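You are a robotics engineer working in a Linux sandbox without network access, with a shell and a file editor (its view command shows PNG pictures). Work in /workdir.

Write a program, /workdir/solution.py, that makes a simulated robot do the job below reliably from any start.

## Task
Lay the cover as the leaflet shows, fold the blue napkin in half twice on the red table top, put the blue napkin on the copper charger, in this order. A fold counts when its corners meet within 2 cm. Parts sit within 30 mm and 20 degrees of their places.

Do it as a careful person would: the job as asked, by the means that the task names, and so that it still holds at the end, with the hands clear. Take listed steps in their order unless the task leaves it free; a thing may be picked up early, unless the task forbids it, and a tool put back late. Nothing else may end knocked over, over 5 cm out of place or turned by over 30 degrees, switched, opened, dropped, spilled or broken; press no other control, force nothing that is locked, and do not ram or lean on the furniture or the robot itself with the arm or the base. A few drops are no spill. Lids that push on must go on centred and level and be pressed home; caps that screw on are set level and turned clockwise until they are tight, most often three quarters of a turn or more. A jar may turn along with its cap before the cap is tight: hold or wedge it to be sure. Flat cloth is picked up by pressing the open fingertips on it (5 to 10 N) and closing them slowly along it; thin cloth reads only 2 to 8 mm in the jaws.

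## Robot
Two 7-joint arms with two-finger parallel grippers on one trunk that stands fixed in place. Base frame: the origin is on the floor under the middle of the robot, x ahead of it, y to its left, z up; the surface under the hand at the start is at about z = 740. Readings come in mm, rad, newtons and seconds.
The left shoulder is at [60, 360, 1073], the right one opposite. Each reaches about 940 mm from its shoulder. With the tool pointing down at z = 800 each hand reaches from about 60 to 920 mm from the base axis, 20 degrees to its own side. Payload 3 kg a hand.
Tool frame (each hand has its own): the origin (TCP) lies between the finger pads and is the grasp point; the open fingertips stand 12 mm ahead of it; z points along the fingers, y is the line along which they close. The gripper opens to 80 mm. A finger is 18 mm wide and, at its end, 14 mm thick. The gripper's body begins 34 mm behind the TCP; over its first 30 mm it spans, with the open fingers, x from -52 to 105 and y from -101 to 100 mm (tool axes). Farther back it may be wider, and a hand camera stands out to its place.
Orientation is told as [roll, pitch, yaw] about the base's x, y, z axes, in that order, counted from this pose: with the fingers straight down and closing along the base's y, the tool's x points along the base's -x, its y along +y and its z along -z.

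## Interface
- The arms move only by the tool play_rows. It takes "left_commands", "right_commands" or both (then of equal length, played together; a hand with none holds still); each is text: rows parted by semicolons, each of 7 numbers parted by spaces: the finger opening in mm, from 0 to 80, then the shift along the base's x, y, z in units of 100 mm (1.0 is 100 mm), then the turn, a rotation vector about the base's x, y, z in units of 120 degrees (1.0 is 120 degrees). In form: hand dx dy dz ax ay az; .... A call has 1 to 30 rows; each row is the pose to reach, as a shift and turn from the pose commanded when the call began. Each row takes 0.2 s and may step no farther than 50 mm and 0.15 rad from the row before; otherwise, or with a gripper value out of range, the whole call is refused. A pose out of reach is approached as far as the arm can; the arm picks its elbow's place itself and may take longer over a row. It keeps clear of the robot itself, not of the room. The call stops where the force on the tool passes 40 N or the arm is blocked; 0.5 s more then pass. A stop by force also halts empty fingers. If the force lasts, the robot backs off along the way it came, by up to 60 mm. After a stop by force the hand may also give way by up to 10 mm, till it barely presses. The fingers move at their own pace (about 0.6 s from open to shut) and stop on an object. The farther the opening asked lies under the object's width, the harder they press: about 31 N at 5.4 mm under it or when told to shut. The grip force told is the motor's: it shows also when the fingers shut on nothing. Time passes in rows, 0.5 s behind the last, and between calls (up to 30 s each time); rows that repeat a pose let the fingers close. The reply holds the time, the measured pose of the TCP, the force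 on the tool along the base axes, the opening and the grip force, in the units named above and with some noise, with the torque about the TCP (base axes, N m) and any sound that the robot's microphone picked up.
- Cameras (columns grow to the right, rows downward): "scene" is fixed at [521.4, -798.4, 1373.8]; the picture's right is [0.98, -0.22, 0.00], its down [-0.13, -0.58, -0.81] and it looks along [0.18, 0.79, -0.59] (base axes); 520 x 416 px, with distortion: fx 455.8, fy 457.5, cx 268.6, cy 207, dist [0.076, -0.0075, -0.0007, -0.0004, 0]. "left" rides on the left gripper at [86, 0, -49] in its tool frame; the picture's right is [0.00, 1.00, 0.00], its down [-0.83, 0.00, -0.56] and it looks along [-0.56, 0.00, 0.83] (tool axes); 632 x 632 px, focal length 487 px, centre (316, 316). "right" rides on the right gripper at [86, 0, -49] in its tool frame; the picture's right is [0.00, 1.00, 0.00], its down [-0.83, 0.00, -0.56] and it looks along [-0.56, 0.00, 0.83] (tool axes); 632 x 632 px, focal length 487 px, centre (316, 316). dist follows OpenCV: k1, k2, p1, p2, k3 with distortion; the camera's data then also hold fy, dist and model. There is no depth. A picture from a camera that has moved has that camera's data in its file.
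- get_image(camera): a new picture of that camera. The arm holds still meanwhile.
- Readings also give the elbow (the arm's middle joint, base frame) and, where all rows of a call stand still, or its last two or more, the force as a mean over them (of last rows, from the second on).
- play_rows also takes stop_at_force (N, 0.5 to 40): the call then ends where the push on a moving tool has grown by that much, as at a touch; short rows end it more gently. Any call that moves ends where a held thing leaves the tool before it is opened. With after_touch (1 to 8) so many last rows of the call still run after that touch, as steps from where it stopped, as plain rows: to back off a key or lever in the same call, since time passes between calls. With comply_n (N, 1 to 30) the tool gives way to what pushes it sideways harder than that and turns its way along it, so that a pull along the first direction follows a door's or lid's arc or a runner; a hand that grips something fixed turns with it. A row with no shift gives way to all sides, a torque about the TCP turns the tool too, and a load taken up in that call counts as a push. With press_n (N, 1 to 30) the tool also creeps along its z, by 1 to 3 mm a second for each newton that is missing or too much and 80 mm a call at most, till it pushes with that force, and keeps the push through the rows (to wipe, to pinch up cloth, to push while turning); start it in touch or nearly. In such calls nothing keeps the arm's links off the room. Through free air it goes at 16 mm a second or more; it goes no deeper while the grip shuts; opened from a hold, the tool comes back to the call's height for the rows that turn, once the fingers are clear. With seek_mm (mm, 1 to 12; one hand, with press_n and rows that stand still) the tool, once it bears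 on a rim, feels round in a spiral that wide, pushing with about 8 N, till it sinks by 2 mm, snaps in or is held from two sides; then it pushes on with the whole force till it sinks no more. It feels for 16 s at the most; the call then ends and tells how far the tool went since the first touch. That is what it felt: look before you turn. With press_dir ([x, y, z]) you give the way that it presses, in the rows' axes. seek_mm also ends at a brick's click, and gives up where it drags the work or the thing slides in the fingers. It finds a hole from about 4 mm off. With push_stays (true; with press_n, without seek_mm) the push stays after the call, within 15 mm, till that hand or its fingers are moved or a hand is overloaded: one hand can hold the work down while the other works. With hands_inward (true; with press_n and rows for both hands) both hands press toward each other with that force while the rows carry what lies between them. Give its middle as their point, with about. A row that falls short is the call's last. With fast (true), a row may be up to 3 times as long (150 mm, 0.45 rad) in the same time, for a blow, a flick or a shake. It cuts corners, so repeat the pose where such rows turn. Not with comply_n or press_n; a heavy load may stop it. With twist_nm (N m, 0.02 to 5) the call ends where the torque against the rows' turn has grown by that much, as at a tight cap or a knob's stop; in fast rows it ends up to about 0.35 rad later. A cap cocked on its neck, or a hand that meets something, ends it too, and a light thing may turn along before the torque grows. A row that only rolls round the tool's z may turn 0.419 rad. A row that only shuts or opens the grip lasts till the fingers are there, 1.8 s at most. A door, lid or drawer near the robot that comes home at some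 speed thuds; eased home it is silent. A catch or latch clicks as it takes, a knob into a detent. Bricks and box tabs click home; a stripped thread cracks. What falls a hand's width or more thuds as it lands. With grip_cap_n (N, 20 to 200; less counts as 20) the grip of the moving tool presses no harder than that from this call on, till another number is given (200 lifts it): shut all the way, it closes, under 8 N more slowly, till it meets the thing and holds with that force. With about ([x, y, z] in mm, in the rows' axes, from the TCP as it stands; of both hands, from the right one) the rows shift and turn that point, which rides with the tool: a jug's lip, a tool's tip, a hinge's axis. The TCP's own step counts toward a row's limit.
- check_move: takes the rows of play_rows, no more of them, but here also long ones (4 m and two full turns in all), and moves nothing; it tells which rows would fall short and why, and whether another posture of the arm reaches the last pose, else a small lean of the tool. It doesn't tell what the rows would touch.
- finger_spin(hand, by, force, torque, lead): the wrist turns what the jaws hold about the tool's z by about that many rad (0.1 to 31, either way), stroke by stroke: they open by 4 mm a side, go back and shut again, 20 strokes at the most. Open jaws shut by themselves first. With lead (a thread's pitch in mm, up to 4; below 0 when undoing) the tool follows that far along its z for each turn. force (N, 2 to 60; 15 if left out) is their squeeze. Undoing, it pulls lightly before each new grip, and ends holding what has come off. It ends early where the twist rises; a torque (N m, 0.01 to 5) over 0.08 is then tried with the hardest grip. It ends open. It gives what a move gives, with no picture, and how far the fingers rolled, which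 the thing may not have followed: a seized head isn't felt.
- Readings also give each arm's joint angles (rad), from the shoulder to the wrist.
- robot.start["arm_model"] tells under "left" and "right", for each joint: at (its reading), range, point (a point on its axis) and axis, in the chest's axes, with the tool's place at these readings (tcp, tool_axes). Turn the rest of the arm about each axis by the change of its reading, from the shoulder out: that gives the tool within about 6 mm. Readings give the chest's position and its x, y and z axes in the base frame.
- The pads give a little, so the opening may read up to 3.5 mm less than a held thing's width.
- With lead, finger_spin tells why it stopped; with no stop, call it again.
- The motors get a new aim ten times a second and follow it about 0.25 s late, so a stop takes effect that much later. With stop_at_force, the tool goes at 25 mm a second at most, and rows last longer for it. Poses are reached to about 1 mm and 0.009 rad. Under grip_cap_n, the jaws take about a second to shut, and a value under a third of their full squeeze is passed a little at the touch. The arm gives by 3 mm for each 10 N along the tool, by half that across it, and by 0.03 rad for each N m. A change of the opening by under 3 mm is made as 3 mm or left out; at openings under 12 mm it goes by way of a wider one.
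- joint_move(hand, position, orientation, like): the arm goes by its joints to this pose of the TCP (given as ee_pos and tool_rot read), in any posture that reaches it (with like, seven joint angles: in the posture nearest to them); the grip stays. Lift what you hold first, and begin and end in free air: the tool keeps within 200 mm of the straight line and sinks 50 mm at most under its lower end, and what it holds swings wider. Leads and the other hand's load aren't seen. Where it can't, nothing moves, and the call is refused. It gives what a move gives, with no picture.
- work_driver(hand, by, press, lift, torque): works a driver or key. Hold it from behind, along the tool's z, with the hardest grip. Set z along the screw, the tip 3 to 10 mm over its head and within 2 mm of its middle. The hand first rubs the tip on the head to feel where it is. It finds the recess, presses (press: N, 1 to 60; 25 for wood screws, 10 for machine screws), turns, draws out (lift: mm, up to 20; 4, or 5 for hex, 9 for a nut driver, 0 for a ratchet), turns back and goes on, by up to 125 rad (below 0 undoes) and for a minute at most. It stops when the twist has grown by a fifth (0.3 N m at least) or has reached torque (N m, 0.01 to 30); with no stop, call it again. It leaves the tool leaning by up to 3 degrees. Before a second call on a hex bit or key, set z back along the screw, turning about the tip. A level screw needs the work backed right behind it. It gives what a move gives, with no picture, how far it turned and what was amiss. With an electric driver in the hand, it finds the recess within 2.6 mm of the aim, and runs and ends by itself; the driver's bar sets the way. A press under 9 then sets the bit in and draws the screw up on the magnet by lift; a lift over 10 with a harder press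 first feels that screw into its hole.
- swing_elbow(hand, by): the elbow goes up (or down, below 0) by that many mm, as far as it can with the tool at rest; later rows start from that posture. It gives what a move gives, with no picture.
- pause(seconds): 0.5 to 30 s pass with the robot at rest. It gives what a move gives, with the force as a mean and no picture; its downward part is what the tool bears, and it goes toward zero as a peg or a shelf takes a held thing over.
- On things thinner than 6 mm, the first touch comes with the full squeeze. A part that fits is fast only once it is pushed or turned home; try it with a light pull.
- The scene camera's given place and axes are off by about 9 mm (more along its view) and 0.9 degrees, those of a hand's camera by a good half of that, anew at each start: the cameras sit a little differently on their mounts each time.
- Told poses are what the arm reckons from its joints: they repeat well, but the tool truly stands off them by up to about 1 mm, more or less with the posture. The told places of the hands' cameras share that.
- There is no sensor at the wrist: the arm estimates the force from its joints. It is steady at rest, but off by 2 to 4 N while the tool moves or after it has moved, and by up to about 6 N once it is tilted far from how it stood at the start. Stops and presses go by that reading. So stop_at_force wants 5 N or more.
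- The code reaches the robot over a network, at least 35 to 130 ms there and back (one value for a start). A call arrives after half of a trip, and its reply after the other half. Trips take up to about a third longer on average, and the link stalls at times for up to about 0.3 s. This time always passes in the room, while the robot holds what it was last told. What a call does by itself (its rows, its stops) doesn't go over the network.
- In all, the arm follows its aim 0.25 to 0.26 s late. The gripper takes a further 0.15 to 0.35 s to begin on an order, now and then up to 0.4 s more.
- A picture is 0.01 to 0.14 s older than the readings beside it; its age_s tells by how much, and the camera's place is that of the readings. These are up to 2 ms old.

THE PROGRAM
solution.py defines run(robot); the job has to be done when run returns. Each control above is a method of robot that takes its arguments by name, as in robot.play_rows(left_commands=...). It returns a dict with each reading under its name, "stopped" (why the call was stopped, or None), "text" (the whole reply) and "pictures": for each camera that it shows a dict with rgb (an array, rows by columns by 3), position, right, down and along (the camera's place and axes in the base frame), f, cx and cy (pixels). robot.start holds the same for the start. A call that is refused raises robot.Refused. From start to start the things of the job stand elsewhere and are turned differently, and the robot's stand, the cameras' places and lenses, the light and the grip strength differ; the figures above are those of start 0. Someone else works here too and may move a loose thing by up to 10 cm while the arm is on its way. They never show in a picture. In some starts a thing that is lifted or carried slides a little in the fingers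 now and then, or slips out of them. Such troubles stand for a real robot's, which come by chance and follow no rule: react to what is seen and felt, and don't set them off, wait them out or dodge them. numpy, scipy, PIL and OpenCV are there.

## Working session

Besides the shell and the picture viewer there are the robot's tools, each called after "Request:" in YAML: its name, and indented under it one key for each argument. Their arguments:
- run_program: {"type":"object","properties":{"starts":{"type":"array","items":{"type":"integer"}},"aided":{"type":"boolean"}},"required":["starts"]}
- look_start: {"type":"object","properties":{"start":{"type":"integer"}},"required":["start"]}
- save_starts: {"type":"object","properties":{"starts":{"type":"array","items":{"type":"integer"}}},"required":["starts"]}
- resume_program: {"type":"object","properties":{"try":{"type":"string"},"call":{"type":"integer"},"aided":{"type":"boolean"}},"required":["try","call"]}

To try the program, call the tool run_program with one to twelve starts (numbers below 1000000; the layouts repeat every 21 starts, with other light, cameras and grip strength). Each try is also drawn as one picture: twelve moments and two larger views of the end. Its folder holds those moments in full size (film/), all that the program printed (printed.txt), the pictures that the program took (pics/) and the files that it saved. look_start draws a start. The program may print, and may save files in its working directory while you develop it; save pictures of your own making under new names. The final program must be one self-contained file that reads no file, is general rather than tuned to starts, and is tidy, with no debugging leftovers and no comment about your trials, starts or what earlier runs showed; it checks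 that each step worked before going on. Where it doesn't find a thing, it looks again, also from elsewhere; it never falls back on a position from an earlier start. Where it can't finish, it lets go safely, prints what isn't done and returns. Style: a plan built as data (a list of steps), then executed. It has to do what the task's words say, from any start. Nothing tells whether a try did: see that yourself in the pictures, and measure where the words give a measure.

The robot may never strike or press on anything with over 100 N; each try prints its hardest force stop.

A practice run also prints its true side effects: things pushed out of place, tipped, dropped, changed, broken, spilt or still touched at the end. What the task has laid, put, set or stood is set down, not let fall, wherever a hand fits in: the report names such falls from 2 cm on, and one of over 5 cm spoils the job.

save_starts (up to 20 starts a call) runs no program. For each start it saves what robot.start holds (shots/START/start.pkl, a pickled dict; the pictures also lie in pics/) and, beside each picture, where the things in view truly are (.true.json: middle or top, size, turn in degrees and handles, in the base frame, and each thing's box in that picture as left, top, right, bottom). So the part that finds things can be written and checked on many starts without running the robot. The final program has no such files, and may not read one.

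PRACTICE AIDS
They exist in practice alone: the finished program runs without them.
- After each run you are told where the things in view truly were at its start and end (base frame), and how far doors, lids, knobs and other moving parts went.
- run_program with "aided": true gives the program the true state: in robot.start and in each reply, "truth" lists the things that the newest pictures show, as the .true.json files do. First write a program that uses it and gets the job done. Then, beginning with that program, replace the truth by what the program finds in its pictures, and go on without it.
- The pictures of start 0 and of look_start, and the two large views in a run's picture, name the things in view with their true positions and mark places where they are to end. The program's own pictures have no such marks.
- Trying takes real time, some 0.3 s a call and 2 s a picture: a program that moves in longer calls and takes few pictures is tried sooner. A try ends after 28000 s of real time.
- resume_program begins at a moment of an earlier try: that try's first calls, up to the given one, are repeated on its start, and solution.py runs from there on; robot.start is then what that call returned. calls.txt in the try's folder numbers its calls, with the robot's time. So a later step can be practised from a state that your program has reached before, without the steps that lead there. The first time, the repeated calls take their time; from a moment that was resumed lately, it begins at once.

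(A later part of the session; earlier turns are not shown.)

```bash
cd /workdir && ls dev && wc -l dev/p*.py && cat mk2.sh && cat dev/p1_motion.py
```

```text
aid.py
base.py
data.py
e1.py
e10.py
e11.py
e12.py
e13.py
e14.py
e15.py
e16.py
e17.py
e18.py
e2.py
e3.py
e4.py
e5.py
e6.py
e7.py
e8.py
e9.py
full.py
h.py
mont.py
p1_motion.py
p2_view.py
p3_old.py
p3_parts.py
p4_table.py
p5_cell.py
p6_cover.py
p7_cloth.py
p7_old.py
p8_napkin.py
p9_job.py
spy.py
   226 dev/p1_motion.py
   155 dev/p2_view.py
   177 dev/p3_old.py
   157 dev/p3_parts.py
   342 dev/p4_table.py
   181 dev/p5_cell.py
   154 dev/p6_cover.py
   149 dev/p7_cloth.py
    62 dev/p7_old.py
   552 dev/p8_napkin.py
    61 dev/p9_job.py
  2216 total
#!/bin/sh
cd /workdir && ./mk.sh p1_motion.py p2_view.py p3_parts.py p4_table.py p5_cell.py p6_cover.py p7_cloth.py p8_napkin.py "$@"
import contextlib
import functools
import itertools
import math
from collections import Counter, namedtuple

import cv2
import numpy as np
from scipy import ndimage, optimize
from scipy.spatial.transform import Rotation

# ---------------------------------------------------------------- the robot

HANDS = ("left", "right")
OTHER = {"left": "right", "right": "left"}
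SIDE = {"left": 1.0, "right": -1.0}
TABLE_Z = 740.0
TIP = 12.0                      # the fingertips stand this far ahead of the TCP
TOUCH_Z = TABLE_Z + TIP         # TCP height at which they meet the table
ARM_REACH = 712.0               # shoulder to wrist centre, a little short of stretched
WRIST_BACK, WRIST_SIDE = 207.0, 88.0
FINGERS_DOWN = np.diag([-1.0, 1.0, -1.0])
CAMERA_AT = np.array([86.0, 0.0, -49.0])
CAMERA_LEAN = 34.2
PLAIN_POSTURE = [0.0, -0.4, 0.0, 2.6, 0.0, 0.9, 0.0]


class Trouble(Exception):
    """A step went wrong in a way that another attempt may mend."""


def heading(deg):
    return np.array([math.cos(math.radians(deg)), math.sin(math.radians(deg))])


def bearing(v):
    return math.degrees(math.atan2(v[1], v[0]))


def wrap(deg, period=360.0):
    return (deg + period / 2) % period - period / 2


def length(v):
    return float(np.linalg.norm(v))


def pose(xy, z, yaw=0.0, pitch=0.0, roll=0.0):
    """A tool pose: x, y, z in mm, then roll, pitch, yaw in degrees."""
    return np.array([xy[0], xy[1], z, roll, pitch, yaw], float)


def raised(p, dz):
    return p + [0, 0, dz, 0, 0, 0]


def at_height(p, z):
    return raised(p, z - p[2])


def turn_of(p):
    return Rotation.from_euler("xyz", p[3:], degrees=True)


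def tool_axes(p):
    (sr, sp, sy), (cr, cp, cy) = np.sin(np.radians(p[3:])), np.cos(np.radians(p[3:]))
    turn = np.array([[cy * cp, cy * sp * sr - sy * cr, cy * sp * cr + sy * sr],
                     [sy * cp, sy * sp * sr + cy * cr, sy * sp * cr - cy * sr],
                     [-sp, cp * sr, cp * cr]])
    return turn @ FINGERS_DOWN


def shoulder(hand):
    return np.array([60.0, 360.0 * SIDE[hand], 1073.0])


def wrist_twist(hand, p):
    """The tool's yaw against the arm's own direction, counted the way the wrist turns farther."""
    twist = -SIDE[hand] * (p[5] - bearing(p[:2] - shoulder(hand)[:2]))
    return 45.0 + wrap(twist - 45.0)


def unwound(hand, p):
    """The same pose, its yaw written so that blends stay inside the wrist's range."""
    q = p.copy()
    q[5] = bearing(p[:2] - shoulder(hand)[:2]) - SIDE[hand] * wrist_twist(hand, p)
    return q


def stretch(hand, p):
    """Distance from the shoulder to the wrist centre at this tool pose."""
    along = tool_axes(p)[:, 2]
    v = p[:3] - WRIST_BACK * along - shoulder(hand)
    axial = v @ along
    return math.hypot(axial, length(v - axial * along) - WRIST_SIDE)


def reachable(hand, p):
    return stretch(hand, p) <= ARM_REACH and -105.0 <= wrist_twist(hand, p) <= 198.0


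def within_reach(hand, p):
    """The pose, moved toward the shoulder if it lies too far out."""
    p = p.copy()
    while stretch(hand, p) > ARM_REACH + 1.0:
        p[:2] += 2.0 * heading(bearing(shoulder(hand)[:2] - p[:2]))
    return p


def drawn_in(hand, poses):
    """The path through these poses in short legs, bent toward the shoulder where it would leave the reach."""
    path = [poses[0]]
    for a, b in zip(poses, poses[1:]):
        legs = math.ceil(max(length((b - a)[:3]) / 40.0, np.abs(b - a)[3:].sum() / 7.5))
        path += [within_reach(hand, p) for p in np.linspace(a, b, legs + 1)[1:]]
    return path


def viewpoint(target, distance, yaw, pitch):
    """The tool pose from which its camera looks at a point from that far."""
    p = pose((0, 0), 0, yaw, pitch)
    axes = tool_axes(p)
    lean = math.radians(CAMERA_LEAN)
    sight = axes @ [-math.sin(lean), 0.0, math.cos(lean)]
    p[:3] = np.asarray(target, float) - distance * sight - axes @ CAMERA_AT
    return p


class Arms:
    """Absolute tool paths on top of the robot's relative rows."""

    def __init__(self, robot):
        self.robot = robot
        self.reply = robot.start
        self.aim = {h: self.measured(h) for h in HANDS}
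        self.opening = {h: min(80.0, self.width(h)) for h in HANDS}
        self.pressed = set()        # hands whose aim a press has shifted

    def measured(self, hand):
        angles = np.degrees(self.reply[hand + "_tool_rot"])
        return unwound(hand, np.concatenate([self.reply[hand + "_ee_pos"], angles]))

    def width(self, hand):
        return self.reply[hand + "_width"]

    def force(self, hand):
        return np.array(self.reply[hand + "_wrist_force"])

    def arrived(self, hand, p, within=2.0):
        here = self.measured(hand)
        turn = math.degrees((turn_of(here) * turn_of(p).inv()).magnitude())
        return length(here[:3] - p[:3]) <= within and turn <= within / 2

    def play(self, paths, openings=None, **options):
        """Plays one pose a row for each hand, with one opening or one a row; returns why it stopped, if it did."""
        rows = max(len(path) for path in paths.values())
        openings = {hand: np.broadcast_to((openings or {}).get(hand, self.opening[hand]), rows) for hand in paths}
        for first in range(0, rows, 30):
            commands = {}
            for hand, path in paths.items():
                part = list(zip(openings[hand], list(path) + [path[-1]] * rows))[first:first + 30]
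                commands[hand + "_commands"] = "; ".join(self.row(hand, *row) for row in part)
                self.opening[hand], self.aim[hand] = part[-1][0], part[-1][1].copy()
            self.reply = self.robot.play_rows(**commands, **options)
            stopped = self.reply["stopped"]
            if "out of reach" in self.reply["text"] or not ("press_n" in options or all(
                    self.arrived(hand, self.aim[hand], 9.0) for hand in paths)):
                stopped = stopped or "fell short"
            for hand in paths:
                if stopped or "press_n" in options or hand in self.pressed:
                    self.aim[hand] = self.measured(hand)
            self.pressed = self.pressed | set(paths) if "press_n" in options else self.pressed - set(paths)
            if stopped:
                return stopped
        return None

    def can_play(self, paths):
        """Whether the arms, from their present postures, can follow these rows."""
        commands = {hand + "_commands": "; ".join(self.row(hand, self.opening[hand], p) for p in path[:30])
                    for hand, path in paths.items()}
        return "fall short" not in self.robot.check_move(**commands)["text"]

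    def row(self, hand, opening, p):
        shift = (p[:3] - self.aim[hand][:3]) / 100.0
        turn = (turn_of(p) * turn_of(self.aim[hand]).inv()).as_rotvec() / math.radians(120.0)
        return " ".join("%.5f" % v for v in (opening, *shift, *turn))

    def paths(self, *goals, step=45.0):
        """Rows through a series of {hand: pose}, the hands keeping pace with each other."""
        here = {hand: self.aim[hand] for goal in goals for hand in goal}
        paths = {hand: [] for hand in here}
        for goal in goals:
            there = {h: unwound(h, goal[h]) if h in goal else here[h] for h in here}
            rows = max(math.ceil(max(length((there[h] - here[h])[:3]) / step,
                                     np.abs(there[h] - here[h])[3:].sum() / 8.0, 1.0)) for h in here)
            for hand in here:
                paths[hand] += list(np.linspace(here[hand], there[hand], rows + 1)[1:])
            here = there
        return paths

    def move(self, hand, *poses, opening=None, step=45.0, **options):
        openings = None if opening is None else {hand: opening}
        return self.play(self.paths(*({hand: p} for p in poses), step=step), openings, **options)

    def grip(self, hand, opening, rows=1, **options):
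        return self.play({hand: [self.aim[hand]] * rows}, {hand: opening}, **options)

    def wound_up(self, hand):
        return np.abs(self.reply[hand + "_joint angles"][:5:2]).max() > 0.6

    def swing_to(self, hand, p):
        """Goes to a pose by the joints, into a plain posture."""
        with contextlib.suppress(self.robot.Refused):
            self.reply = self.robot.joint_move(hand=hand, position=p[:3].tolist(), like=PLAIN_POSTURE,
                                               orientation=np.radians(wrap(p[3:])).tolist())
            self.aim[hand] = self.measured(hand)

    def raise_elbow(self, hand):
        """Brings up an elbow that has swung out sideways, where it would run the shoulder into its stop."""
        if abs(self.reply[hand + "_joint angles"][2]) > 0.6:
            with contextlib.suppress(self.robot.Refused):
                self.reply = self.robot.swing_elbow(hand=hand, by=200)

    def picture(self, camera):
        return self.robot.get_image(camera=camera)["pictures"][camera]
```

```bash
cd /workdir && cat dev/p5_cell.py dev/p6_cover.py
```

```text
# ---------------------------------------------------------------- looking and getting about

TRAVEL_Z = 880.0
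REST = {hand: pose((430, 430 * SIDE[hand]), 1050) for hand in HANDS}
# Views of the charger: distance, yaw against the arm's direction, offset of the point looked at.
RIM_VIEWS = ((380, 35, 0), (470, 0, 0), (200, 0, 130), (380, -30, 0), (340, -70, 0), (220, -60, 130))
# Views along the table's edge: the hand, and how far left of the charger it stands.
EDGE_VIEWS = (("right", -130), ("left", 560))
# Points to look at, ahead of and left of the charger.
OVERVIEW = ((110, 500), (110, 260), (130, 20), (130, -220))
SEARCH = [(ahead, left) for ahead in (220, 60, -100) for left in range(-360, 760, 180)]


class Workplace:
    """The arms, their cameras and what they have shown of the table."""

    def __init__(self, robot):
        self.arms, self.table = Arms(robot), Table()
        self.mounts = {hand: NO_MOUNT_ERROR for hand in HANDS}

    def view(self, hand):
        return View(self.arms.picture(hand), self.mounts[hand])

    def go(self, hand, *poses, **options):
        stopped = self.arms.move(hand, *poses, **options)
        if stopped:
            raise Trouble("the %s hand did not get there (%s)" % (hand, stopped))

    def way_to(self, hand, p):
        """Poses that take the empty hand to p over everything on the table."""
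        here, p = self.arms.aim[hand], unwound(hand, p)
        ends = [at_height(q, max(q[2], TRAVEL_Z)) for q in (here, p)]
        if self.table.edge is not None:
            heights, points = self.table.heights(8.0), hand_points(80.0)
            if path_headroom(heights, points, drawn_in(hand, ends)) < 10:
                inside = [q - [max(0.0, q[0] - self.table.charger[0] - 30), 0, -40, 0, 0, 0] for q in ends]
                ends = [ends[0], *inside, ends[1]]
        return drawn_in(hand, [here, *ends, p])[1:] or [p]

    def travel(self, hand, p, opening=80.0):
        """Takes the empty hand to p, by way of its rest if the arm finds no other."""
        self.rest(OTHER[hand])
        if self.arms.move(hand, *self.way_to(hand, p), opening=opening):
            self.rest(hand)
            self.go(hand, *self.way_to(hand, p), opening=opening)

    def rest(self, *hands):
        for hand in hands:
            stuck = not self.arms.arrived(hand, REST[hand], 10.0) and self.arms.move(hand, *self.way_to(hand, REST[hand]))
            if (stuck or self.arms.wound_up(hand)) and self.arms.aim[hand][2] > TRAVEL_Z - 5:
                self.arms.swing_to(hand, REST[hand])
            if not self.arms.arrived(hand, REST[hand], 10.0):
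                raise Trouble("the %s hand did not get to its rest" % hand)

    def withdraw(self):
        """Both hands go to rest: first the one that is farther out, unless the other hems it in."""
        order = sorted(HANDS, key=lambda hand: -self.arms.aim[hand][0])
        with contextlib.suppress(Trouble):
            self.rest(*order)
        self.rest(*order[::-1])

    def vantage(self, hand, target, distance, yaw, pitches):
        """A safe pose within reach from which the hand's camera looks at the target, or None."""
        heights = None if self.table.edge is None else self.table.heights(15.0)
        for pitch in pitches:
            p = unwound(hand, viewpoint(target, distance, yaw, pitch))
            room = math.inf if heights is None else headroom(heights, carried(hand_points(80.0), p))
            apart = SIDE[hand] * p[1] > -130 or length(p[:2] - REST[OTHER[hand]][:2]) > 330
            if stretch(hand, p) < ARM_REACH - 8 and reachable(hand, p) and apart and room > 20 and p[2] > TABLE_Z + 90:
                return p
        return None

    def look_at(self, xy, distance, hand=None, swing=0.0, pitches=(15, 0, -12, -22)):
        """A view of that point of the table, if possible by the hand named, or else by the nearer one."""
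        for h in sorted(HANDS, key=lambda h: (h != hand, length(xy - shoulder(h)[:2]))):
            yaw = swing + 0.6 * bearing(xy - shoulder(h)[:2])
            p = self.vantage(h, with_z(xy, TABLE_Z), distance, yaw, pitches)
            if p is not None:
                self.travel(h, p)
                return self.view(h)
        return None

    def take_stock(self, view):
        """Enters all that a view shows; returns the names of the parts found in it."""
        self.table.note(view)
        charger, found = find_charger(view), set()
        if charger and length(charger[0] - self.table.charger) > 10:
            self.table.move_charger(charger[0])
        for name in PARTS:
            spot = find_part(view, name)
            if spot is not None:
                self.table.spots[name] = spot
                found.add(name)
            elif name in self.table.spots and not still_there(view, name, self.table.spots[name]):
                del self.table.spots[name]
        return found

    def find_charger(self):
        searches = [lambda h=h: self.view(h) for h in HANDS[::-1]]
        searches += [lambda y=y: self.look_at(np.array([650.0, y]), 480) for y in (-150, 150, -400, 400)]
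        for search in searches:
            view = search()
            found = view and find_charger(view)
            if found:
                return found[0]
        raise Trouble("the charger is not to be seen")

    def review(self):
        """Looks at the charger and what stands round it; returns the names of the parts found."""
        view = self.look_at(self.table.from_charger(70, 0), 500, pitches=(15, 22, 0, -12))
        return self.take_stock(view) if view else set()

    def calibrate(self, hand, centre):
        """Finds how this hand's camera sits on its mount; returns the charger's middle and the views."""
        outward, views = bearing(centre - shoulder(hand)[:2]), []
        for distance, swing, offset in RIM_VIEWS:
            yaw = outward + SIDE[hand] * swing
            p = self.vantage(hand, with_z(centre - offset * heading(yaw), CHARGER_RIM_Z), distance, yaw,
                             (15, 0, -12, -22) if distance > 400 else (0, -12, -22))
            if p is not None:
                self.travel(hand, p)
                views.append(self.view(hand))
                found = None if offset else find_charger(views[-1])
                centre = found[0] if found else centre
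        for _ in range(2):
            sightings = [(view, rim_pixels(view, centre)) for view in views]
            sightings = [(view, rim) for view, rim in sightings if len(rim) >= 25]
            if len(sightings) < 3:
                raise Trouble("too few views of the charger's rim")
            mount, centre, misfit = fit_mount(sightings, centre)
            views = [view.remount(mount) for view in views]
        if misfit > 1.5:
            raise Trouble("the views of the charger's rim disagree")
        self.mounts[hand] = mount
        return centre, views

    def find_edge(self):
        views = []
        for hand, left in EDGE_VIEWS:
            self.travel(hand, pose(self.table.charger + (-130, left), 980, -90 * SIDE[hand]))
            views.append(self.view(hand))
            self.table.note(views[-1])
        if not self.table.find_edge(views):
            raise Trouble("the table's edge is not to be seen")

    def survey(self):
        centre, centres = self.find_charger(), []
        for hand in HANDS[::-1]:
            centre, views = self.calibrate(hand, centre)
            centres.append(centre)
            for view in views:
                self.table.note(view)
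        self.table.charger = np.mean(centres, axis=0)
        for point in OVERVIEW:
            view = self.look_at(self.table.from_charger(*point), 480)
            if view:
                self.take_stock(view)
        self.find_edge()
        for name in PARTS:
            if name not in self.table.spots:
                self.search(name, self.hint())

    def search(self, name, near):
        """Looks the table over for a part, beginning near that point."""
        points = sorted((self.table.from_charger(*point) for point in SEARCH), key=lambda xy: length(xy - near))
        for xy in [near] + points:
            view = self.look_at(xy, 380)
            if view and name in self.take_stock(view):
                return
        raise Trouble("the %s is not to be seen" % name)

    def hint(self):
        """The middle of a small patch of the top that is neither bare nor accounted for."""
        table = self.table
        odd = table.seen & ~table.bare & (table.heights(10.0) <= 0) & table.on_top(table.points, 20)
        labels, count = ndimage.label(morph(odd, cv2.MORPH_OPEN, 5))
        if count == 0:
            return table.charger
        return table.points[labels == np.argmax(np.bincount(labels.ravel())[1:]) + 1].mean(axis=0)


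# ---------------------------------------------------------------- laying the cover

# The leaflet's steps in their order: each part's place ahead of and left of the charger's middle.
COVER = {"fork": (-20, 184), "spoon": (-20, -189), "glass": (149, -140),
         "favour box": (159, 129), "tea light": (194, 0)}
PLACE_WITHIN, TURN_WITHIN = 11.0, 7.0
HOVER = 65.0
SAG = 26.0      # so much lower a part may come to hang as it slides in the fingers


class Cover:
    """Brings the loose parts to their places round the charger."""

    def __init__(self, place):
        self.place, self.arms, self.table = place, place.arms, place.table

    def goals(self):
        return {name: Spot(self.table.from_charger(*at), self.table.ahead) for name, at in COVER.items()}

    def in_place(self, name, slack=1.0):
        spot, goal, symmetry = self.table.spots[name], self.goals()[name], PARTS[name].symmetry
        turn = abs(wrap(spot.yaw - goal.yaw, symmetry)) if symmetry else 0.0
        return length(spot.xy - goal.xy) <= slack * PLACE_WITHIN and turn <= slack * TURN_WITHIN

    def inspect(self, name, hand=None, near=None):
        """Looks closely at a part, and for it if it is not where it was."""
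        near = self.table.spots[name].xy if near is None and name in self.table.spots else near
        if near is None:
            near = self.place.hint()
        for distance, swing in ((310, 0), (350, 50), (350, -50)):
            view = self.place.look_at(near, distance, hand, swing, pitches=(10, 0, 20, -12, -22))
            if view and name in self.place.take_stock(view):
                if length(self.table.spots[name].xy - near) < 40:
                    return
                near = self.table.spots[name].xy
        self.place.search(name, near)

    def lay(self, name):
        later = list(COVER)[list(COVER).index(name) + 1:]
        self.place.review()
        for missing in [n for n in COVER if n not in self.table.spots]:
            self.inspect(missing)
        looked, moves = set(), 0
        for _ in range(30):
            if name not in self.table.spots:
                self.inspect(name)
            if self.in_place(name, slack=1.0 if moves < 5 else 2.0):
                return
            mover, transfer = Planner(self.table).next_move(name, self.goals(), later)
            near = self.table.spots[mover].xy
            if (mover, transfer.hand) in looked:
                looked, moves = set(), moves + 1
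                near = (self.pull if isinstance(transfer, Pull) else self.transfer)(mover, transfer)
            self.inspect(mover, transfer.hand, near)
            looked.add((mover, transfer.hand))
        raise Trouble("the %s does not stay in its place" % name)

    def check(self):
        """Looks at the laid cover, and lays again what has left its place."""
        found = self.place.review()
        for name in COVER:
            if name not in found or not self.in_place(name, slack=1.5):
                self.inspect(name)
            if not self.in_place(name, slack=1.8):
                self.lay(name)

    def release(self):
        """Sets down whatever part is held, where it is."""
        for hand in HANDS:
            if self.arms.opening[hand] == 0 and self.arms.width(hand) > 2.0:
                self.set_down(hand, at_height(self.arms.aim[hand], TOUCH_Z))
                self.arms.grip(hand, min(80.0, self.arms.width(hand) + 14))
                self.arms.move(hand, raised(self.arms.aim[hand], HOVER), step=25.0)

    def pull(self, name, pull):
        """Draws cutlery nearer; returns where it is to be looked for afterwards."""
        hand, start = pull.hand, self.table.spots[name]
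        self.place.travel(hand, raised(pull.start, HOVER))
        if not still_there(self.place.view(hand), name, start):
            return start.xy
        self.arms.grip(hand, 0.0)
        self.arms.move(hand, raised(pull.start, 22.0), step=15.0, stop_at_force=7.0)
        self.arms.move(hand, raised(pull.start, -2.0), step=3.0, stop_at_force=5.0)
        if self.arms.measured(hand)[2] < pull.start[2] + PARTS[name].height:
            self.arms.move(hand, at_height(pull.end, self.arms.aim[hand][2]), step=5.0, press_n=4.0, press_dir=[0, 0, -1])
        self.arms.move(hand, raised(self.arms.aim[hand], HOVER), step=15.0)
        return start.xy + self.arms.aim[hand][:2] - pull.start[:2]

    def transfer(self, name, transfer):
        """One pick and place; returns where the part is to be looked for afterwards."""
        hand, start = transfer.hand, self.table.spots[name]
        way = self.carrying_way(name, transfer)
        self.place.travel(hand, raised(transfer.pick.pose, HOVER), transfer.pick.opening)
        if not still_there(self.place.view(hand), name, start):
            return start.xy
        try:
            self.pick(hand, name, transfer.pick.pose)
            self.place.go(hand, way[0], step=20.0)
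            self.check_hold(hand, name)
            self.place.go(hand, *way[1:])
            self.check_hold(hand, name)
            if self.set_down(hand, transfer.place.pose):
                self.table.spots[name] = transfer.goal
            else:
                self.place.go(hand, *drawn_in(hand, [raised(p, SAG) for p in way[::-1]]))
                raise Trouble("something is in the way at its place")
        except Trouble as trouble:
            print("moving the %s: %s" % (name, trouble))
            if self.holds(hand, name):
                self.set_down(hand, at_height(self.arms.aim[hand], transfer.place.pose[2]))
        self.arms.grip(hand, min(80.0, max(transfer.place.opening, self.arms.width(hand))))
        here = self.arms.aim[hand]
        self.arms.move(hand, at_height(here, max(here[2], PARTS[name].grip_z + HOVER)), step=25.0)
        return here[:2]

    def holds(self, hand, name):
        return self.arms.opening[hand] == 0 and self.arms.width(hand) > 0.4 * PARTS[name].width

    def check_hold(self, hand, name):
        if not self.holds(hand, name):
            raise Trouble("it is not in the fingers")

    def pick(self, hand, name, p):
        self.arms.move(hand, p, step=5.0, stop_at_force=7.0)
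        if self.arms.measured(hand)[2] > p[2] + 3.0:
            raise Trouble("the fingers met something on the way down")
        self.arms.grip(hand, 0.0)
        self.check_hold(hand, name)

    def set_down(self, hand, p):
        """Lowers the held part till it stands; returns whether it is the table that takes it."""
        for force in (6.0, 9.0):
            self.arms.move(hand, raised(p, -2.0), step=5.0, stop_at_force=force)
            if self.arms.measured(hand)[2] < p[2] + 3.0:
                break
        return self.arms.measured(hand)[2] < p[2] + SAG

    def carrying_way(self, name, transfer):
        """The lowest path on which the hand and its load clear everything."""
        hand, pick, place = transfer.hand, transfer.pick.pose, transfer.place.pose
        foot = with_z(placed(dense(PARTS[name].outline), self.table.spots[name]), TABLE_Z + 10 - SAG)
        load = (foot - pick[:3]) @ tool_axes(pick)
        points = np.vstack([hand_points(PARTS[name].width), load])
        heights = self.table.heights(8.0, without=(name,), cloth_height=55.0)
        for lift in (28, 42, 56, 70, 82, 96, 120, 150):
            ends = raised(pick, lift), raised(place, lift)
            middle = (ends[0] + ends[1]) / 2
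            for back in (0, 40, -40, 90):
                way = drawn_in(hand, [ends[0], middle - [back, 0, 0, 0, 0, 0], ends[1]])
                if self.table.on_top(middle[:2] - [back, 0], 50) and path_headroom(heights, points, way) > 10:
                    return way
        return drawn_in(hand, [raised(pick, 120), raised(place, 120)])
```

```bash
cd /workdir && cat dev/p3_parts.py dev/p4_table.py
```

```text
# ---------------------------------------------------------------- the parts of the cover

Spot = namedtuple("Spot", "xy yaw")
Part = namedtuple("Part", "height width grip_z symmetry outline")
# A mark is a colour that a part shows (weight above 0) or lacks (below 0) at points of its own frame.
Mark = namedtuple("Mark", "colour points weight")
Pattern = namedtuple("Pattern", "z marks least")

HANDLE = [(-90, 3), (-83, 6.5), (-68, 7), (-40, 5.5), (0, 3.5), (14, 3.2)]
FORK_PROFILE = np.array(HANDLE + [(23, 5), (35, 10.5), (48, 11), (90, 10)])
SPOON_PROFILE = np.array(HANDLE + [(31, 3.5), (36, 11), (46, 17), (60, 19.5), (74, 17), (84, 11), (89, 3)])
GLASS_TOP, GLASS_FOOT = (22.0, 808.0), (17.0, 740.0)       # radius, height


def both_sides(profile):
    return np.vstack([profile, profile[::-1] * [1, -1]])


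def square(half):
    return half * np.array([[1.0, 1], [-1, 1], [-1, -1], [1, -1]])


PARTS = {
    "fork": Part(14, 7, 753.5, 360, both_sides(FORK_PROFILE)),
    "spoon": Part(15, 9, 753.5, 360, both_sides(SPOON_PROFILE)),
    "glass": Part(68, 42, 786.0, 0, circle((0, 0), 23, 16)),
    "favour box": Part(42, 45, 764.0, 90, square(23)),
    "tea light": Part(30, 48, 758.0, 0, circle((0, 0), 24, 16)),
}


def cutlery_pattern(profile, bowl):
    """Gold just inside the outline and none just outside it. Where a bowl has its flanks, only a spoon is gold."""
    stations = np.arange(-87, 88, 3.0)
    half = np.interp(stations, *profile.T)
    inner = both_sides(np.column_stack([stations, np.maximum(half - 3.0, 0.0)]))
    outer = np.vstack([np.column_stack([stations, half + 5.0]), list(itertools.product((-94, 94), (0.5, 2, 3, 4, 6)))])
    flanks = both_sides(np.array(list(itertools.product(range(52, 70, 2), (12.5, 15.5) if bowl else (15.5, 18)))))
    marks = [Mark("gold", inner, 0.62), Mark("gold", flanks, 0.38)] if bowl else \
            [Mark("gold", inner, 1.0), Mark("gold", np.vstack([flanks, -flanks]), -0.8)]
    return Pattern(TABLE_Z + 7, [*marks, Mark("gold", both_sides(outer), -0.8)], 0.76)


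def patterns():
    grid = np.moveaxis(np.mgrid[-30:31:2, -30:31:2], 0, 2).reshape(-1, 2).astype(float)
    radius, lid, arms = np.hypot(*grid.T), np.abs(grid).max(axis=1) <= 20, np.abs(grid).min(axis=1)
    return {
        "fork": cutlery_pattern(FORK_PROFILE, bowl=False),
        "spoon": cutlery_pattern(SPOON_PROFILE, bowl=True),
        "glass": Pattern(804.0, [Mark("cobalt", grid[radius <= 17], 1.0)], 0.7),
        "favour box": Pattern(780.0, [Mark("bluish", grid[lid & (arms <= 2) & (radius > 9)], 0.6),
                                      Mark("pale", grid[lid & (arms >= 6)], 0.4)], 0.78),
        "tea light": Pattern(769.5, [Mark("white", grid[radius <= 20], 1.0),
                                     Mark("white", grid[(radius >= 25.5) & (radius <= 29)], -1.0)], 0.78),
    }


PATTERNS = patterns()


def colour(view, name):
    """How surely each pixel shows that colour, from 0 to 1."""
    def above(values, level, softness=0.04):
        return np.clip(0.5 + (values - level) / (2 * softness), 0, 1)

    green, blue = view.green, view.blue
    bright = above(view.light, 1.15 * np.median(view.light[~view.off_table()]), 8.0)
    return {
        "gold": lambda: np.maximum(above(green, -0.24) * above(-blue, 0.0, 0.02) * bright, above(-blue, 0.21)),
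        "pale": lambda: above(green, -0.32) * above(-blue, -0.02) * bright,
        "white": lambda: above(green, -0.15) * above(blue, -0.22, 0.02) * above(-blue, -0.07) * bright,
        "bluish": lambda: above(green, -0.12) * above(blue, 0.05),
        "cobalt": lambda: above(green, -0.1) * above(blue, 0.28),
    }[name]()


def placed(points, spot):
    """Points of a part's own frame, where they lie on the table."""
    return spot.xy + np.asarray(points) @ np.array([heading(spot.yaw), heading(spot.yaw + 90)])


def match_pattern(view, name):
    """The spot where the view shows most of a part's pattern, and how much of it."""
    marks, symmetry, chart = PATTERNS[name].marks, PARTS[name].symmetry, Chart(view, PATTERNS[name].z)
    layers = {c: chart.draw(colour(view, c)) * chart.seen for c in {mark.colour for mark in marks}}
    smooth = {c: cv2.GaussianBlur(layer, (0, 0), 1.4) for c, layer in layers.items()}
    reach = int(max(np.linalg.norm(mark.points, axis=1).max() for mark in marks) / 2) + 2
    best = (-math.inf, None)
    for yaw in np.arange(0, max(symmetry, 1), 10 if symmetry < 360 else 5):
        kernels = {c: np.zeros((2 * reach + 1,) * 2, np.float32) for c in layers}
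        for mark in marks:
            cells = np.rint(placed(mark.points / 2, Spot(reach, yaw))).astype(int)
            np.add.at(kernels[mark.colour], tuple(cells.T), mark.weight / len(cells))
        score = sum(cv2.filter2D(smooth[c][::2, ::2], -1, kernels[c], borderType=cv2.BORDER_CONSTANT) for c in layers)
        cell = np.unravel_index(score.argmax(), score.shape)
        if score[cell] > best[0]:
            best = (score[cell], np.array([*(chart.origin + 2 * np.array(cell)), yaw]))

    def share(x, images):
        return sum(m.weight * chart.value(images[m.colour], placed(m.points, Spot(x[:2], x[2]))).mean() for m in marks)

    simplex = best[1] + np.vstack([np.zeros(3), 2.0 * np.eye(3)])
    x = optimize.minimize(lambda x: -share(x, smooth), best[1], method="Nelder-Mead",
                          options={"initial_simplex": simplex, "xatol": 0.1, "fatol": 1e-3}).x
    spot = Spot(x[:2], wrap(x[2], symmetry) if symmetry else 0.0)
    in_view = chart.value(chart.seen, placed(np.vstack([mark.points for mark in marks]), spot)).mean() > 0.93
    return spot, share(x, layers) * in_view


def fit_glass(view, near):
    """The middle of an upright glass whose outline fits the blue patch near that point, or None."""
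    chart = Chart(view, GLASS_TOP[1], near - 110, near + 110)
    body = morph(chart.mask((view.green > -0.27) & (view.blue > -0.07)), cv2.MORPH_OPEN, 5)
    outlines = [o for o in blobs(body, 800) if cv2.pointPolygonTest(o, (110, 110), False) > 0]
    if not outlines:
        return None
    points = chart.place(outlines[0])
    radii, heights = np.linspace(GLASS_TOP, GLASS_FOOT, 15).T
    shrink = (view.at[2] - GLASS_TOP[1]) / (view.at[2] - heights)

    def outside(centre):
        middles = view.at[:2] + (centre - view.at[:2]) * shrink[:, None]
        return (np.linalg.norm(points[:, None] - middles, axis=2) - radii * shrink).min(axis=1)

    away = heading(bearing(near - view.at[:2]))
    fits = [optimize.least_squares(outside, near + d * away, loss="cauchy", f_scale=1.5) for d in (0, 15, 30)]
    fit = min(fits, key=lambda f: f.cost)
    return Spot(fit.x, 0.0) if (np.abs(fit.fun) < 3).sum() > 80 else None


def find_part(view, name):
    """Where the view shows a part, whole and the right way up, or None."""
    spot, share = match_pattern(view, name)
    if share < PATTERNS[name].least:
        return None
    if name == "glass":
        spot = fit_glass(view, spot.xy)
    if spot is None:
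        return None
    outline = with_z(placed(PARTS[name].outline, spot), PATTERNS[name].z)
    return spot if view.clear(view.project(outline)).all() else None


def still_there(view, name, spot):
    """Whether a close view, which may show only some of a part, shows it at that spot."""
    points = np.linspace((-80, 0), (80, 0), 33) if PARTS[name].symmetry == 360 else circle((0, 0), 13, 12)
    sideways = np.linspace(-9, 9, 7)[:, None, None] * [0, 1]
    pixels = view.project(with_z(placed(points + sideways, spot), PATTERNS[name].z))
    seen = view.clear(pixels).all(axis=0)
    covered = view.sample(view.off_table().astype(float), pixels).max(axis=0) > 0.5
    return seen.sum() < len(points) / 4 or covered[seen].mean() > 0.85


def cloth_mask(view):
    return (view.green > -0.06) & (view.green + view.blue > 0.08) & (view.blue > 0.0) & (view.blue < 0.33)


# ---------------------------------------------------------------- room on the table

MAP_LOW, MAP_HIGH, CELL = np.array([250.0, -900.0]), np.array([1300.0, 900.0]), 2.5
LEAFLET_HEIGHT, LEAFLET_LEAN = 275.0, 25.0
Grasp = namedtuple("Grasp", "cost pose opening")
Transfer = namedtuple("Transfer", "cost hand pick place goal")
Pull = namedtuple("Pull", "cost hand start end")
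AWKWARD = 70.0      # the cost of a grasp that is better avoided


def dense(outline):
    return np.vstack([np.linspace(a, b, 1 + int(length(b - a) / 8), endpoint=False)
                      for a, b in zip(outline, np.roll(outline, -1, axis=0))])


@functools.lru_cache(maxsize=None)
def gripper_points(opening):
    """Points on the undersides of the fingers and of the hand, in the tool's frame."""
    def slab(xs, ys, z):
        return [(x, y, z) for x in xs for y in ys]

    fingers = []
    for z, thick in ((TIP, 14), (-4, 16), (-20, 23)):
        for side in (-1, 1):
            fingers += slab((-9, 0, 9), side * (opening / 2 + np.linspace(0, thick, 3)), z)
    body = slab(np.linspace(-32, 32, 5), np.linspace(-101, 101, 13), -34)
    body += slab((-52,), np.linspace(-40, 40, 5), -38)
    body += slab(np.linspace(45, 105, 5), (-20, 0, 20), -34) + slab((105,), (-20, 0, 20), -70)
    body += slab((-52, 35), np.linspace(-101, 101, 7), -100)
    for z in (-160, -260):
        body += [(x, y, z) for x, y in circle((0, 0), 60, 12)]
    return np.array(fingers, float), np.array(body, float)


def cells_of(xy):
    cells = np.rint((np.asarray(xy)[..., :2] - MAP_LOW) / CELL).astype(int)
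    return np.clip(cells, 0, ((MAP_HIGH - MAP_LOW) / CELL).astype(int) - 1)


def grown(mask, margin):
    return morph(mask, cv2.MORPH_DILATE, 2 * round(margin / CELL) + 1)


class Table:
    """What the pictures have shown of the table: bare top, leaflet, napkin, charger and parts."""

    def __init__(self):
        size = ((MAP_HIGH - MAP_LOW) / CELL).astype(int)
        self.points = MAP_LOW + CELL * np.moveaxis(np.indices(size), 0, 2)
        self.seen, self.bare, self.cloth = (np.zeros(size, bool) for _ in range(3))
        self.charger = None
        self.spots = {}
        self.ahead = 0.0
        self.edge = None

    def note(self, view):
        pixels = view.project(with_z(self.points, TABLE_Z)).astype(np.float32)
        near = np.linalg.norm(self.points - view.at[:2], axis=2) < 1.6 * (view.at[2] - TABLE_Z)
        seen = view.clear(pixels) & near

        def drawn(mask):
            return cv2.remap(mask.astype(np.uint8), pixels, None, cv2.INTER_NEAREST) > 0

        bare = morph(drawn(~view.off_table()) & seen, cv2.MORPH_OPEN, 3)
        self.cloth |= morph(drawn(cloth_mask(view)) & seen & ~self.bare, cv2.MORPH_OPEN, 9)
        self.cloth &= ~bare
        self.bare |= bare
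        self.seen |= seen

    def note_cloth(self, outline):
        self.cloth = self.footprint(self.base(outline))

    def find_edge(self, views):
        """The near edge of the top, from cameras that stand over the top and so see none of its side."""
        points = [np.zeros((0, 2))]
        for view in views:
            chart = Chart(view, TABLE_Z)
            bare = morph(chart.mask(~view.off_table()), cv2.MORPH_OPEN, 7)
            first, columns = bare.argmax(axis=0), np.arange(bare.shape[1])
            points.append(chart.points[first, columns][(first >= 8) & chart.seen[first - 8, columns]])
        ahead, left = (np.vstack(points) - self.charger - (1.5, 0.0)).T
        if (ahead < 0).sum() < 200:
            return False
        fit = optimize.least_squares(lambda e: ahead - e[0] - e[1] * left, [np.median(ahead[ahead < 0]), 0.0],
                                     loss="cauchy", f_scale=1.5)
        self.edge, self.ahead = fit.x[0], -math.degrees(math.atan(fit.x[1]))
        return (np.abs(fit.fun) < 3).sum() > 200

    def move_charger(self, xy):
        self.edge, self.charger = self.edge and -self.local(xy)[0], xy

    def from_charger(self, ahead, left):
        return placed([ahead, left], Spot(self.charger, self.ahead))

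    def base(self, points):
        """Base coordinates of points given as mm in from the near edge and mm left of the charger's middle."""
        return placed(np.asarray(points) + (self.edge, 0.0), Spot(self.charger, self.ahead))

    def local(self, xy):
        return placed(np.asarray(xy) - self.charger, Spot(0.0, -self.ahead)) - (self.edge, 0.0)

    def on_top(self, xy, inset):
        """Whether points lie that far inside the part of the top that was seen."""
        top = np.zeros(self.bare.shape, np.uint8)
        cv2.fillConvexPoly(top, cv2.convexHull(cv2.findNonZero(morph(self.bare, cv2.MORPH_OPEN, 9).view(np.uint8))), 1)
        return CELL * ndimage.distance_transform_edt(top)[tuple(np.moveaxis(cells_of(xy), -1, 0))] >= inset

    def footprint(self, outline):
        mask = np.zeros(self.bare.shape, np.uint8)
        cv2.fillPoly(mask, [cells_of(outline)[:, ::-1].astype(np.int32)], 1)
        return mask > 0

    def fixtures(self, margin, cloth_height):
        """Heights above the top of the leaflet, the charger and the napkin."""
        behind = self.points[..., 0] > self.charger[0] + CHARGER_RADIUS + 40
        unknown = ~self.bare & behind
        for name, spot in self.spots.items():
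            unknown &= ~grown(self.footprint(placed(PARTS[name].outline, spot)), 5)
        leaflet = grown(morph(unknown, cv2.MORPH_OPEN, 25), margin + 2)
        depth = CELL * np.cumsum(leaflet, axis=0)
        heights = np.minimum(depth / math.tan(math.radians(LEAFLET_LEAN)), LEAFLET_HEIGHT)
        return np.maximum.reduce([heights, self.charger_height(self.points, margin),
                                  cloth_height * grown(self.cloth, margin)])

    def charger_height(self, xy, margin=0.0):
        return np.interp(np.linalg.norm(xy - self.charger, axis=-1),
                         [100 - margin, 112 - margin, 135 - margin, CHARGER_RADIUS + margin], [5, 10, 15, 15], right=0)

    def with_parts(self, heights, spots, margin):
        for name, spot in spots.items():
            heights = np.maximum(heights, PARTS[name].height * grown(
                self.footprint(placed(PARTS[name].outline, spot)), margin))
        return heights

    def heights(self, margin, without=(), cloth_height=60.0):
        others = {n: s for n, s in self.spots.items() if n not in without}
        return self.with_parts(self.fixtures(margin, cloth_height), others, margin)


def headroom(heights, points):
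    """How far the lowest of these points stays above what stands under it."""
    return float((points[:, 2] - TABLE_Z - heights[tuple(cells_of(points).T)]).min())


def carried(points, p):
    return p[:3] + points @ tool_axes(p).T


def hand_fits(heights, p, opening):
    fingers, body = gripper_points(opening)
    return headroom(heights, carried(fingers, p)) > -1.0 and headroom(heights, carried(body, p)) > 2.5


def hand_points(opening):
    return np.vstack(gripper_points(opening))


def path_headroom(heights, points, poses):
    """The least headroom of points of the tool along a path through these poses."""
    steps = [np.linspace(a, b, 2 + int(max(length((b - a)[:3]) / 12, np.abs(b - a)[3:].max() / 5)))
             for a, b in zip(poses, poses[1:])]
    return min(headroom(heights, carried(points, p)) for p in np.vstack([poses[0], *steps]))


class Planner:
    """Chooses how a part gets from where it is to its place."""

    MARGINS = ((12.0, 0.0), (7.0, 12.0), (3.0, 40.0))       # mm kept from other things, and its cost
    PITCHES = (0, -10, 10, -15, -20, 20, -25, -30, 30, 38, 45)

    def __init__(self, table):
        self.table = table
        self.fixtures = [table.fixtures(margin, cloth_height=35.0) for margin, _ in self.MARGINS]

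    def maps(self, spots, name):
        others = {n: s for n, s in spots.items() if n != name}
        return [self.table.with_parts(fixed, others, margin) for fixed, (margin, _) in zip(self.fixtures, self.MARGINS)]

    def holds(self, name, picking):
        """Ways to hold a part: (seat, turn of the hand on it, roll, cost). The seat tells how it sits in the
        fingers: their pitch, their place along it, how far they stay back from its middle, and its turn."""
        symmetry = PARTS[name].symmetry
        for pitch in self.PITCHES:
            if symmetry == 0:
                yield from (((pitch, 0, 0, 0), turn, 0, abs(pitch)) for turn in range(0, 360, 15))
                continue
            skews = (0, -15, 15, -28, 28) if picking else (0,)
            rolls = (0, -7, 7, -13, 13, -18, 18)[:1 if not picking else 3 if symmetry == 360 else 7]
            for along, back in ((0, 0), (-18, 0), (12, 0)) if symmetry == 360 else ((0, 0), (0, 16)):
                for turn in range(0, 360, 180 if symmetry == 360 else 90):
                    seat = (pitch, along, back, turn % symmetry)
                    cost = abs(pitch) + abs(along) + 4 * back
                    yield from ((seat, turn + skew, roll, cost + 2.5 * abs(roll) + 2 * abs(skew))
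                                for skew in skews for roll in rolls)

    def grasps(self, name, spot, hand, maps, picking):
        """The cheapest feasible grasp for each way the part can sit in the fingers."""
        part, best, support = PARTS[name], {}, self.table.charger_height(spot.xy)
        if length(spot.xy - shoulder(hand)[:2]) > 910:
            return best
        rooms = [i for i, heights in enumerate(maps)
                 if picking or headroom(heights, with_z(placed(dense(part.outline), spot), TABLE_Z)) >= 0]
        for seat, turn, roll, cost in sorted(self.holds(name, picking), key=lambda hold: hold[3]) if rooms else ():
            if seat in best and best[seat].cost < cost:
                continue
            p = unwound(hand, pose(placed([seat[1], 0], spot), part.grip_z + support, spot.yaw + turn, seat[0], roll))
            p[:3] -= seat[2] * tool_axes(p)[:, 2]
            if not reachable(hand, raised(p, 3.0)):
                continue
            cost += 0.6 * max(0.0, stretch(hand, p) - 685) + 0.06 * abs(wrist_twist(hand, p) - 20)
            skew = abs(wrap(turn, 90)) if part.symmetry else 0
            span = part.width + (45 if part.symmetry == 90 else 18) * math.sin(math.radians(skew))
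            for room in rooms:
                for slack, dear in ((26, 0), (14, 8)) if picking and not roll else ((14, 0),):
                    opening = min(80.0, span + slack)
                    fingers = carried(gripper_points(opening)[0], p)
                    floor = self.table.charger_height(fingers[:, :2], self.MARGINS[room][0]) if support else 0.0
                    q = raised(p, max(0.0, (TABLE_Z + floor + 1.2 - fingers[:, 2]).max()))
                    total = cost + dear + self.MARGINS[room][1]
                    if (seat not in best or total < best[seat].cost) and hand_fits(maps[room], q, opening):
                        best[seat] = Grasp(total, q, opening)
        return best

    def picks(self, name, spots):
        maps = self.maps(spots, name)
        return {hand: self.grasps(name, spots[name], hand, maps, True) for hand in HANDS}

    def direct(self, name, picks, goal, maps):
        """The cheapest single pick and place, or None."""
        options = []
        for hand in HANDS:
            places = self.grasps(name, goal, hand, maps, False) if picks[hand] else {}
            options += [Transfer(picks[hand][s].cost + places[s].cost + 40, hand, picks[hand][s], places[s], goal)
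                        for s in places if s in picks[hand]]
        return min(options, key=lambda t: t.cost, default=None)

    def free_spots(self, name, maps, start, goal):
        """Roomy spots on the top, those least out of the way first."""
        grid = self.table.points[::8, ::8].reshape(-1, 2)
        grid = grid[self.table.on_top(grid, 55) & (grid[:, 0] < 880)]
        yaws = {0: (0,), 90: (start.yaw, goal.yaw), 360: goal.yaw + np.arange(-90, 61, 30)}
        spots = [Spot(xy, yaw) for xy in grid for yaw in yaws[PARTS[name].symmetry]
                 if length(xy - start.xy) > 40 and length(xy - goal.xy) > 60]
        outline = dense(PARTS[name].outline)
        spots = [s for s in spots if headroom(maps[0], with_z(placed(outline, s), TABLE_Z)) >= 0]
        inside = self.table.on_top(np.array([placed(outline, s) for s in spots]), 30).all(axis=1)
        return sorted((s for s, ok in zip(spots, inside) if ok),
                      key=lambda s: length(s.xy - start.xy) + length(s.xy - goal.xy) + abs(s.xy[0] - 650))

    def by_way_of(self, name, spots, picks, goal, candidates, enough):
        """Pairs of transfers through the first few candidate spots that serve, the cheapest first."""
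        maps, pairs = self.maps(spots, name), []
        for spot in candidates[:80]:
            first = self.direct(name, picks, spot, maps)
            second = first and self.direct(name, self.picks(name, {**spots, name: spot}), goal, maps)
            if second:
                pairs.append([first, second])
            if len(pairs) == enough:
                break
        return sorted(pairs, key=total_cost)

    def route(self, name, goal, spots):
        """One transfer, or two by way of a spot that both grasps can serve; None if there is no way."""
        maps, picks = self.maps(spots, name), self.picks(name, spots)
        givers = [hand for hand in HANDS if picks[hand]]
        takers = [hand for hand in HANDS if self.grasps(name, goal, hand, maps, False)]
        awkward = cheapest(picks) > (AWKWARD if length(spots[name].xy - goal.xy) > 60 else 1000.0)
        pull = takers and awkward and PARTS[name].symmetry == 360 and self.pull(name, spots, maps)
        if pull or not givers or not takers:
            return pull or None
        single = self.direct(name, picks, goal, maps)
        options = [[single]] if single else []
        if single is None or single.cost > 120:
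            between = [s for s in self.free_spots(name, maps, spots[name], goal)
                       if all(min(length(s.xy - shoulder(h)[:2]) for h in hands) < 785 for hands in (givers, takers))]
            options += self.by_way_of(name, spots, picks, goal, between, 6)
        return min(options, key=total_cost, default=None)

    def pull(self, name, spots, maps):
        """Cutlery that is hard to grasp where it lies is drawn nearer under the shut fingertips."""
        spot, outline = spots[name], dense(PARTS[name].outline)
        hand = min(HANDS, key=lambda h: length(spot.xy - shoulder(h)[:2]))
        inward = bearing(shoulder(hand)[:2] - spot.xy)
        for distance, swing in itertools.product((75, 60, 45, 100, 30), (0, -25, 25, -50, 50)):
            way = distance * heading(inward + swing)
            line = [Spot(spot.xy + share * way, spot.yaw) for share in np.linspace(0.3, 1, 5)]
            if any(headroom(maps[2], with_z(placed(outline, s), TABLE_Z)) < 0 for s in line):
                continue
            for along, pitch, skew in itertools.product((-10, -40, 45, -65), (20, 30, 38), (0, -20, 20)):
                start = unwound(hand, pose(placed([along, 0], spot) - 3 * heading(inward), 0, inward + skew, pitch))
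                start[:3] += (0, 0, TABLE_Z + 4) - tool_axes(start) @ (-9.0, 0.0, TIP)
                end = start + [*way, 0, 0, 0, 0]
                if all(reachable(hand, p) and hand_fits(maps[2], p, 0.0) for p in np.linspace(start, end, 5)):
                    cost = cheapest(self.picks(name, {**spots, name: line[-1]}))
                    if cost < cheapest(self.picks(name, spots)) - 25:
                        return [Pull(200.0, hand, start, end)]
                    break
        return None

    def next_move(self, name, goals, later):
        """(part, transfer) that brings this part nearer its place. Parts that come later go aside
        first where they are in its way, or where it would shut them in."""
        spots = self.table.spots
        later = [n for n in later if n in spots]
        legs = self.route(name, goals[name], spots)
        if legs:
            for other in later:
                if not any(self.picks(other, {**spots, name: goals[name]}).values()):
                    transfer = self.set_aside(other, goals)
                    if transfer:
                        return other, transfer
            return name, legs[0]
        for away in [(n,) for n in later] + list(itertools.combinations(later, 2)):
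            if self.route(name, goals[name], {n: s for n, s in spots.items() if n not in away}):
                for other in away:
                    transfer = self.set_aside(other, goals)
                    if transfer:
                        return other, transfer
        raise Trouble("no way to bring the %s to its place" % name)

    def set_aside(self, name, goals):
        """A transfer to a spot clear of the other parts and of their places, or None."""
        spots = self.table.spots
        maps, picks = self.maps(spots, name), self.picks(name, spots)
        givers = [hand for hand in HANDS if picks[hand]]
        gap = 135 if PARTS[name].height > 45 else 60
        wanted = np.vstack([placed(dense(PARTS[n].outline), s)
                            for n, s in [*goals.items(), *spots.items()] if n != name])
        clear = [s for s in (self.free_spots(name, maps, spots[name], goals[name]) if givers else ())
                 if np.linalg.norm(wanted - s.xy, axis=1).min() > gap
                 and min(length(s.xy - shoulder(hand)[:2]) for hand in givers) < 790]
        transfers = (self.direct(name, picks, spot, maps) for spot in clear[:80])
        return min(itertools.islice(filter(None, transfers), 6), key=lambda t: t.cost, default=None)


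def cheapest(picks):
    return min((grasp.cost for grasps in picks.values() for grasp in grasps.values()), default=math.inf)


def total_cost(transfers):
    return sum(transfer.cost for transfer in transfers)
```

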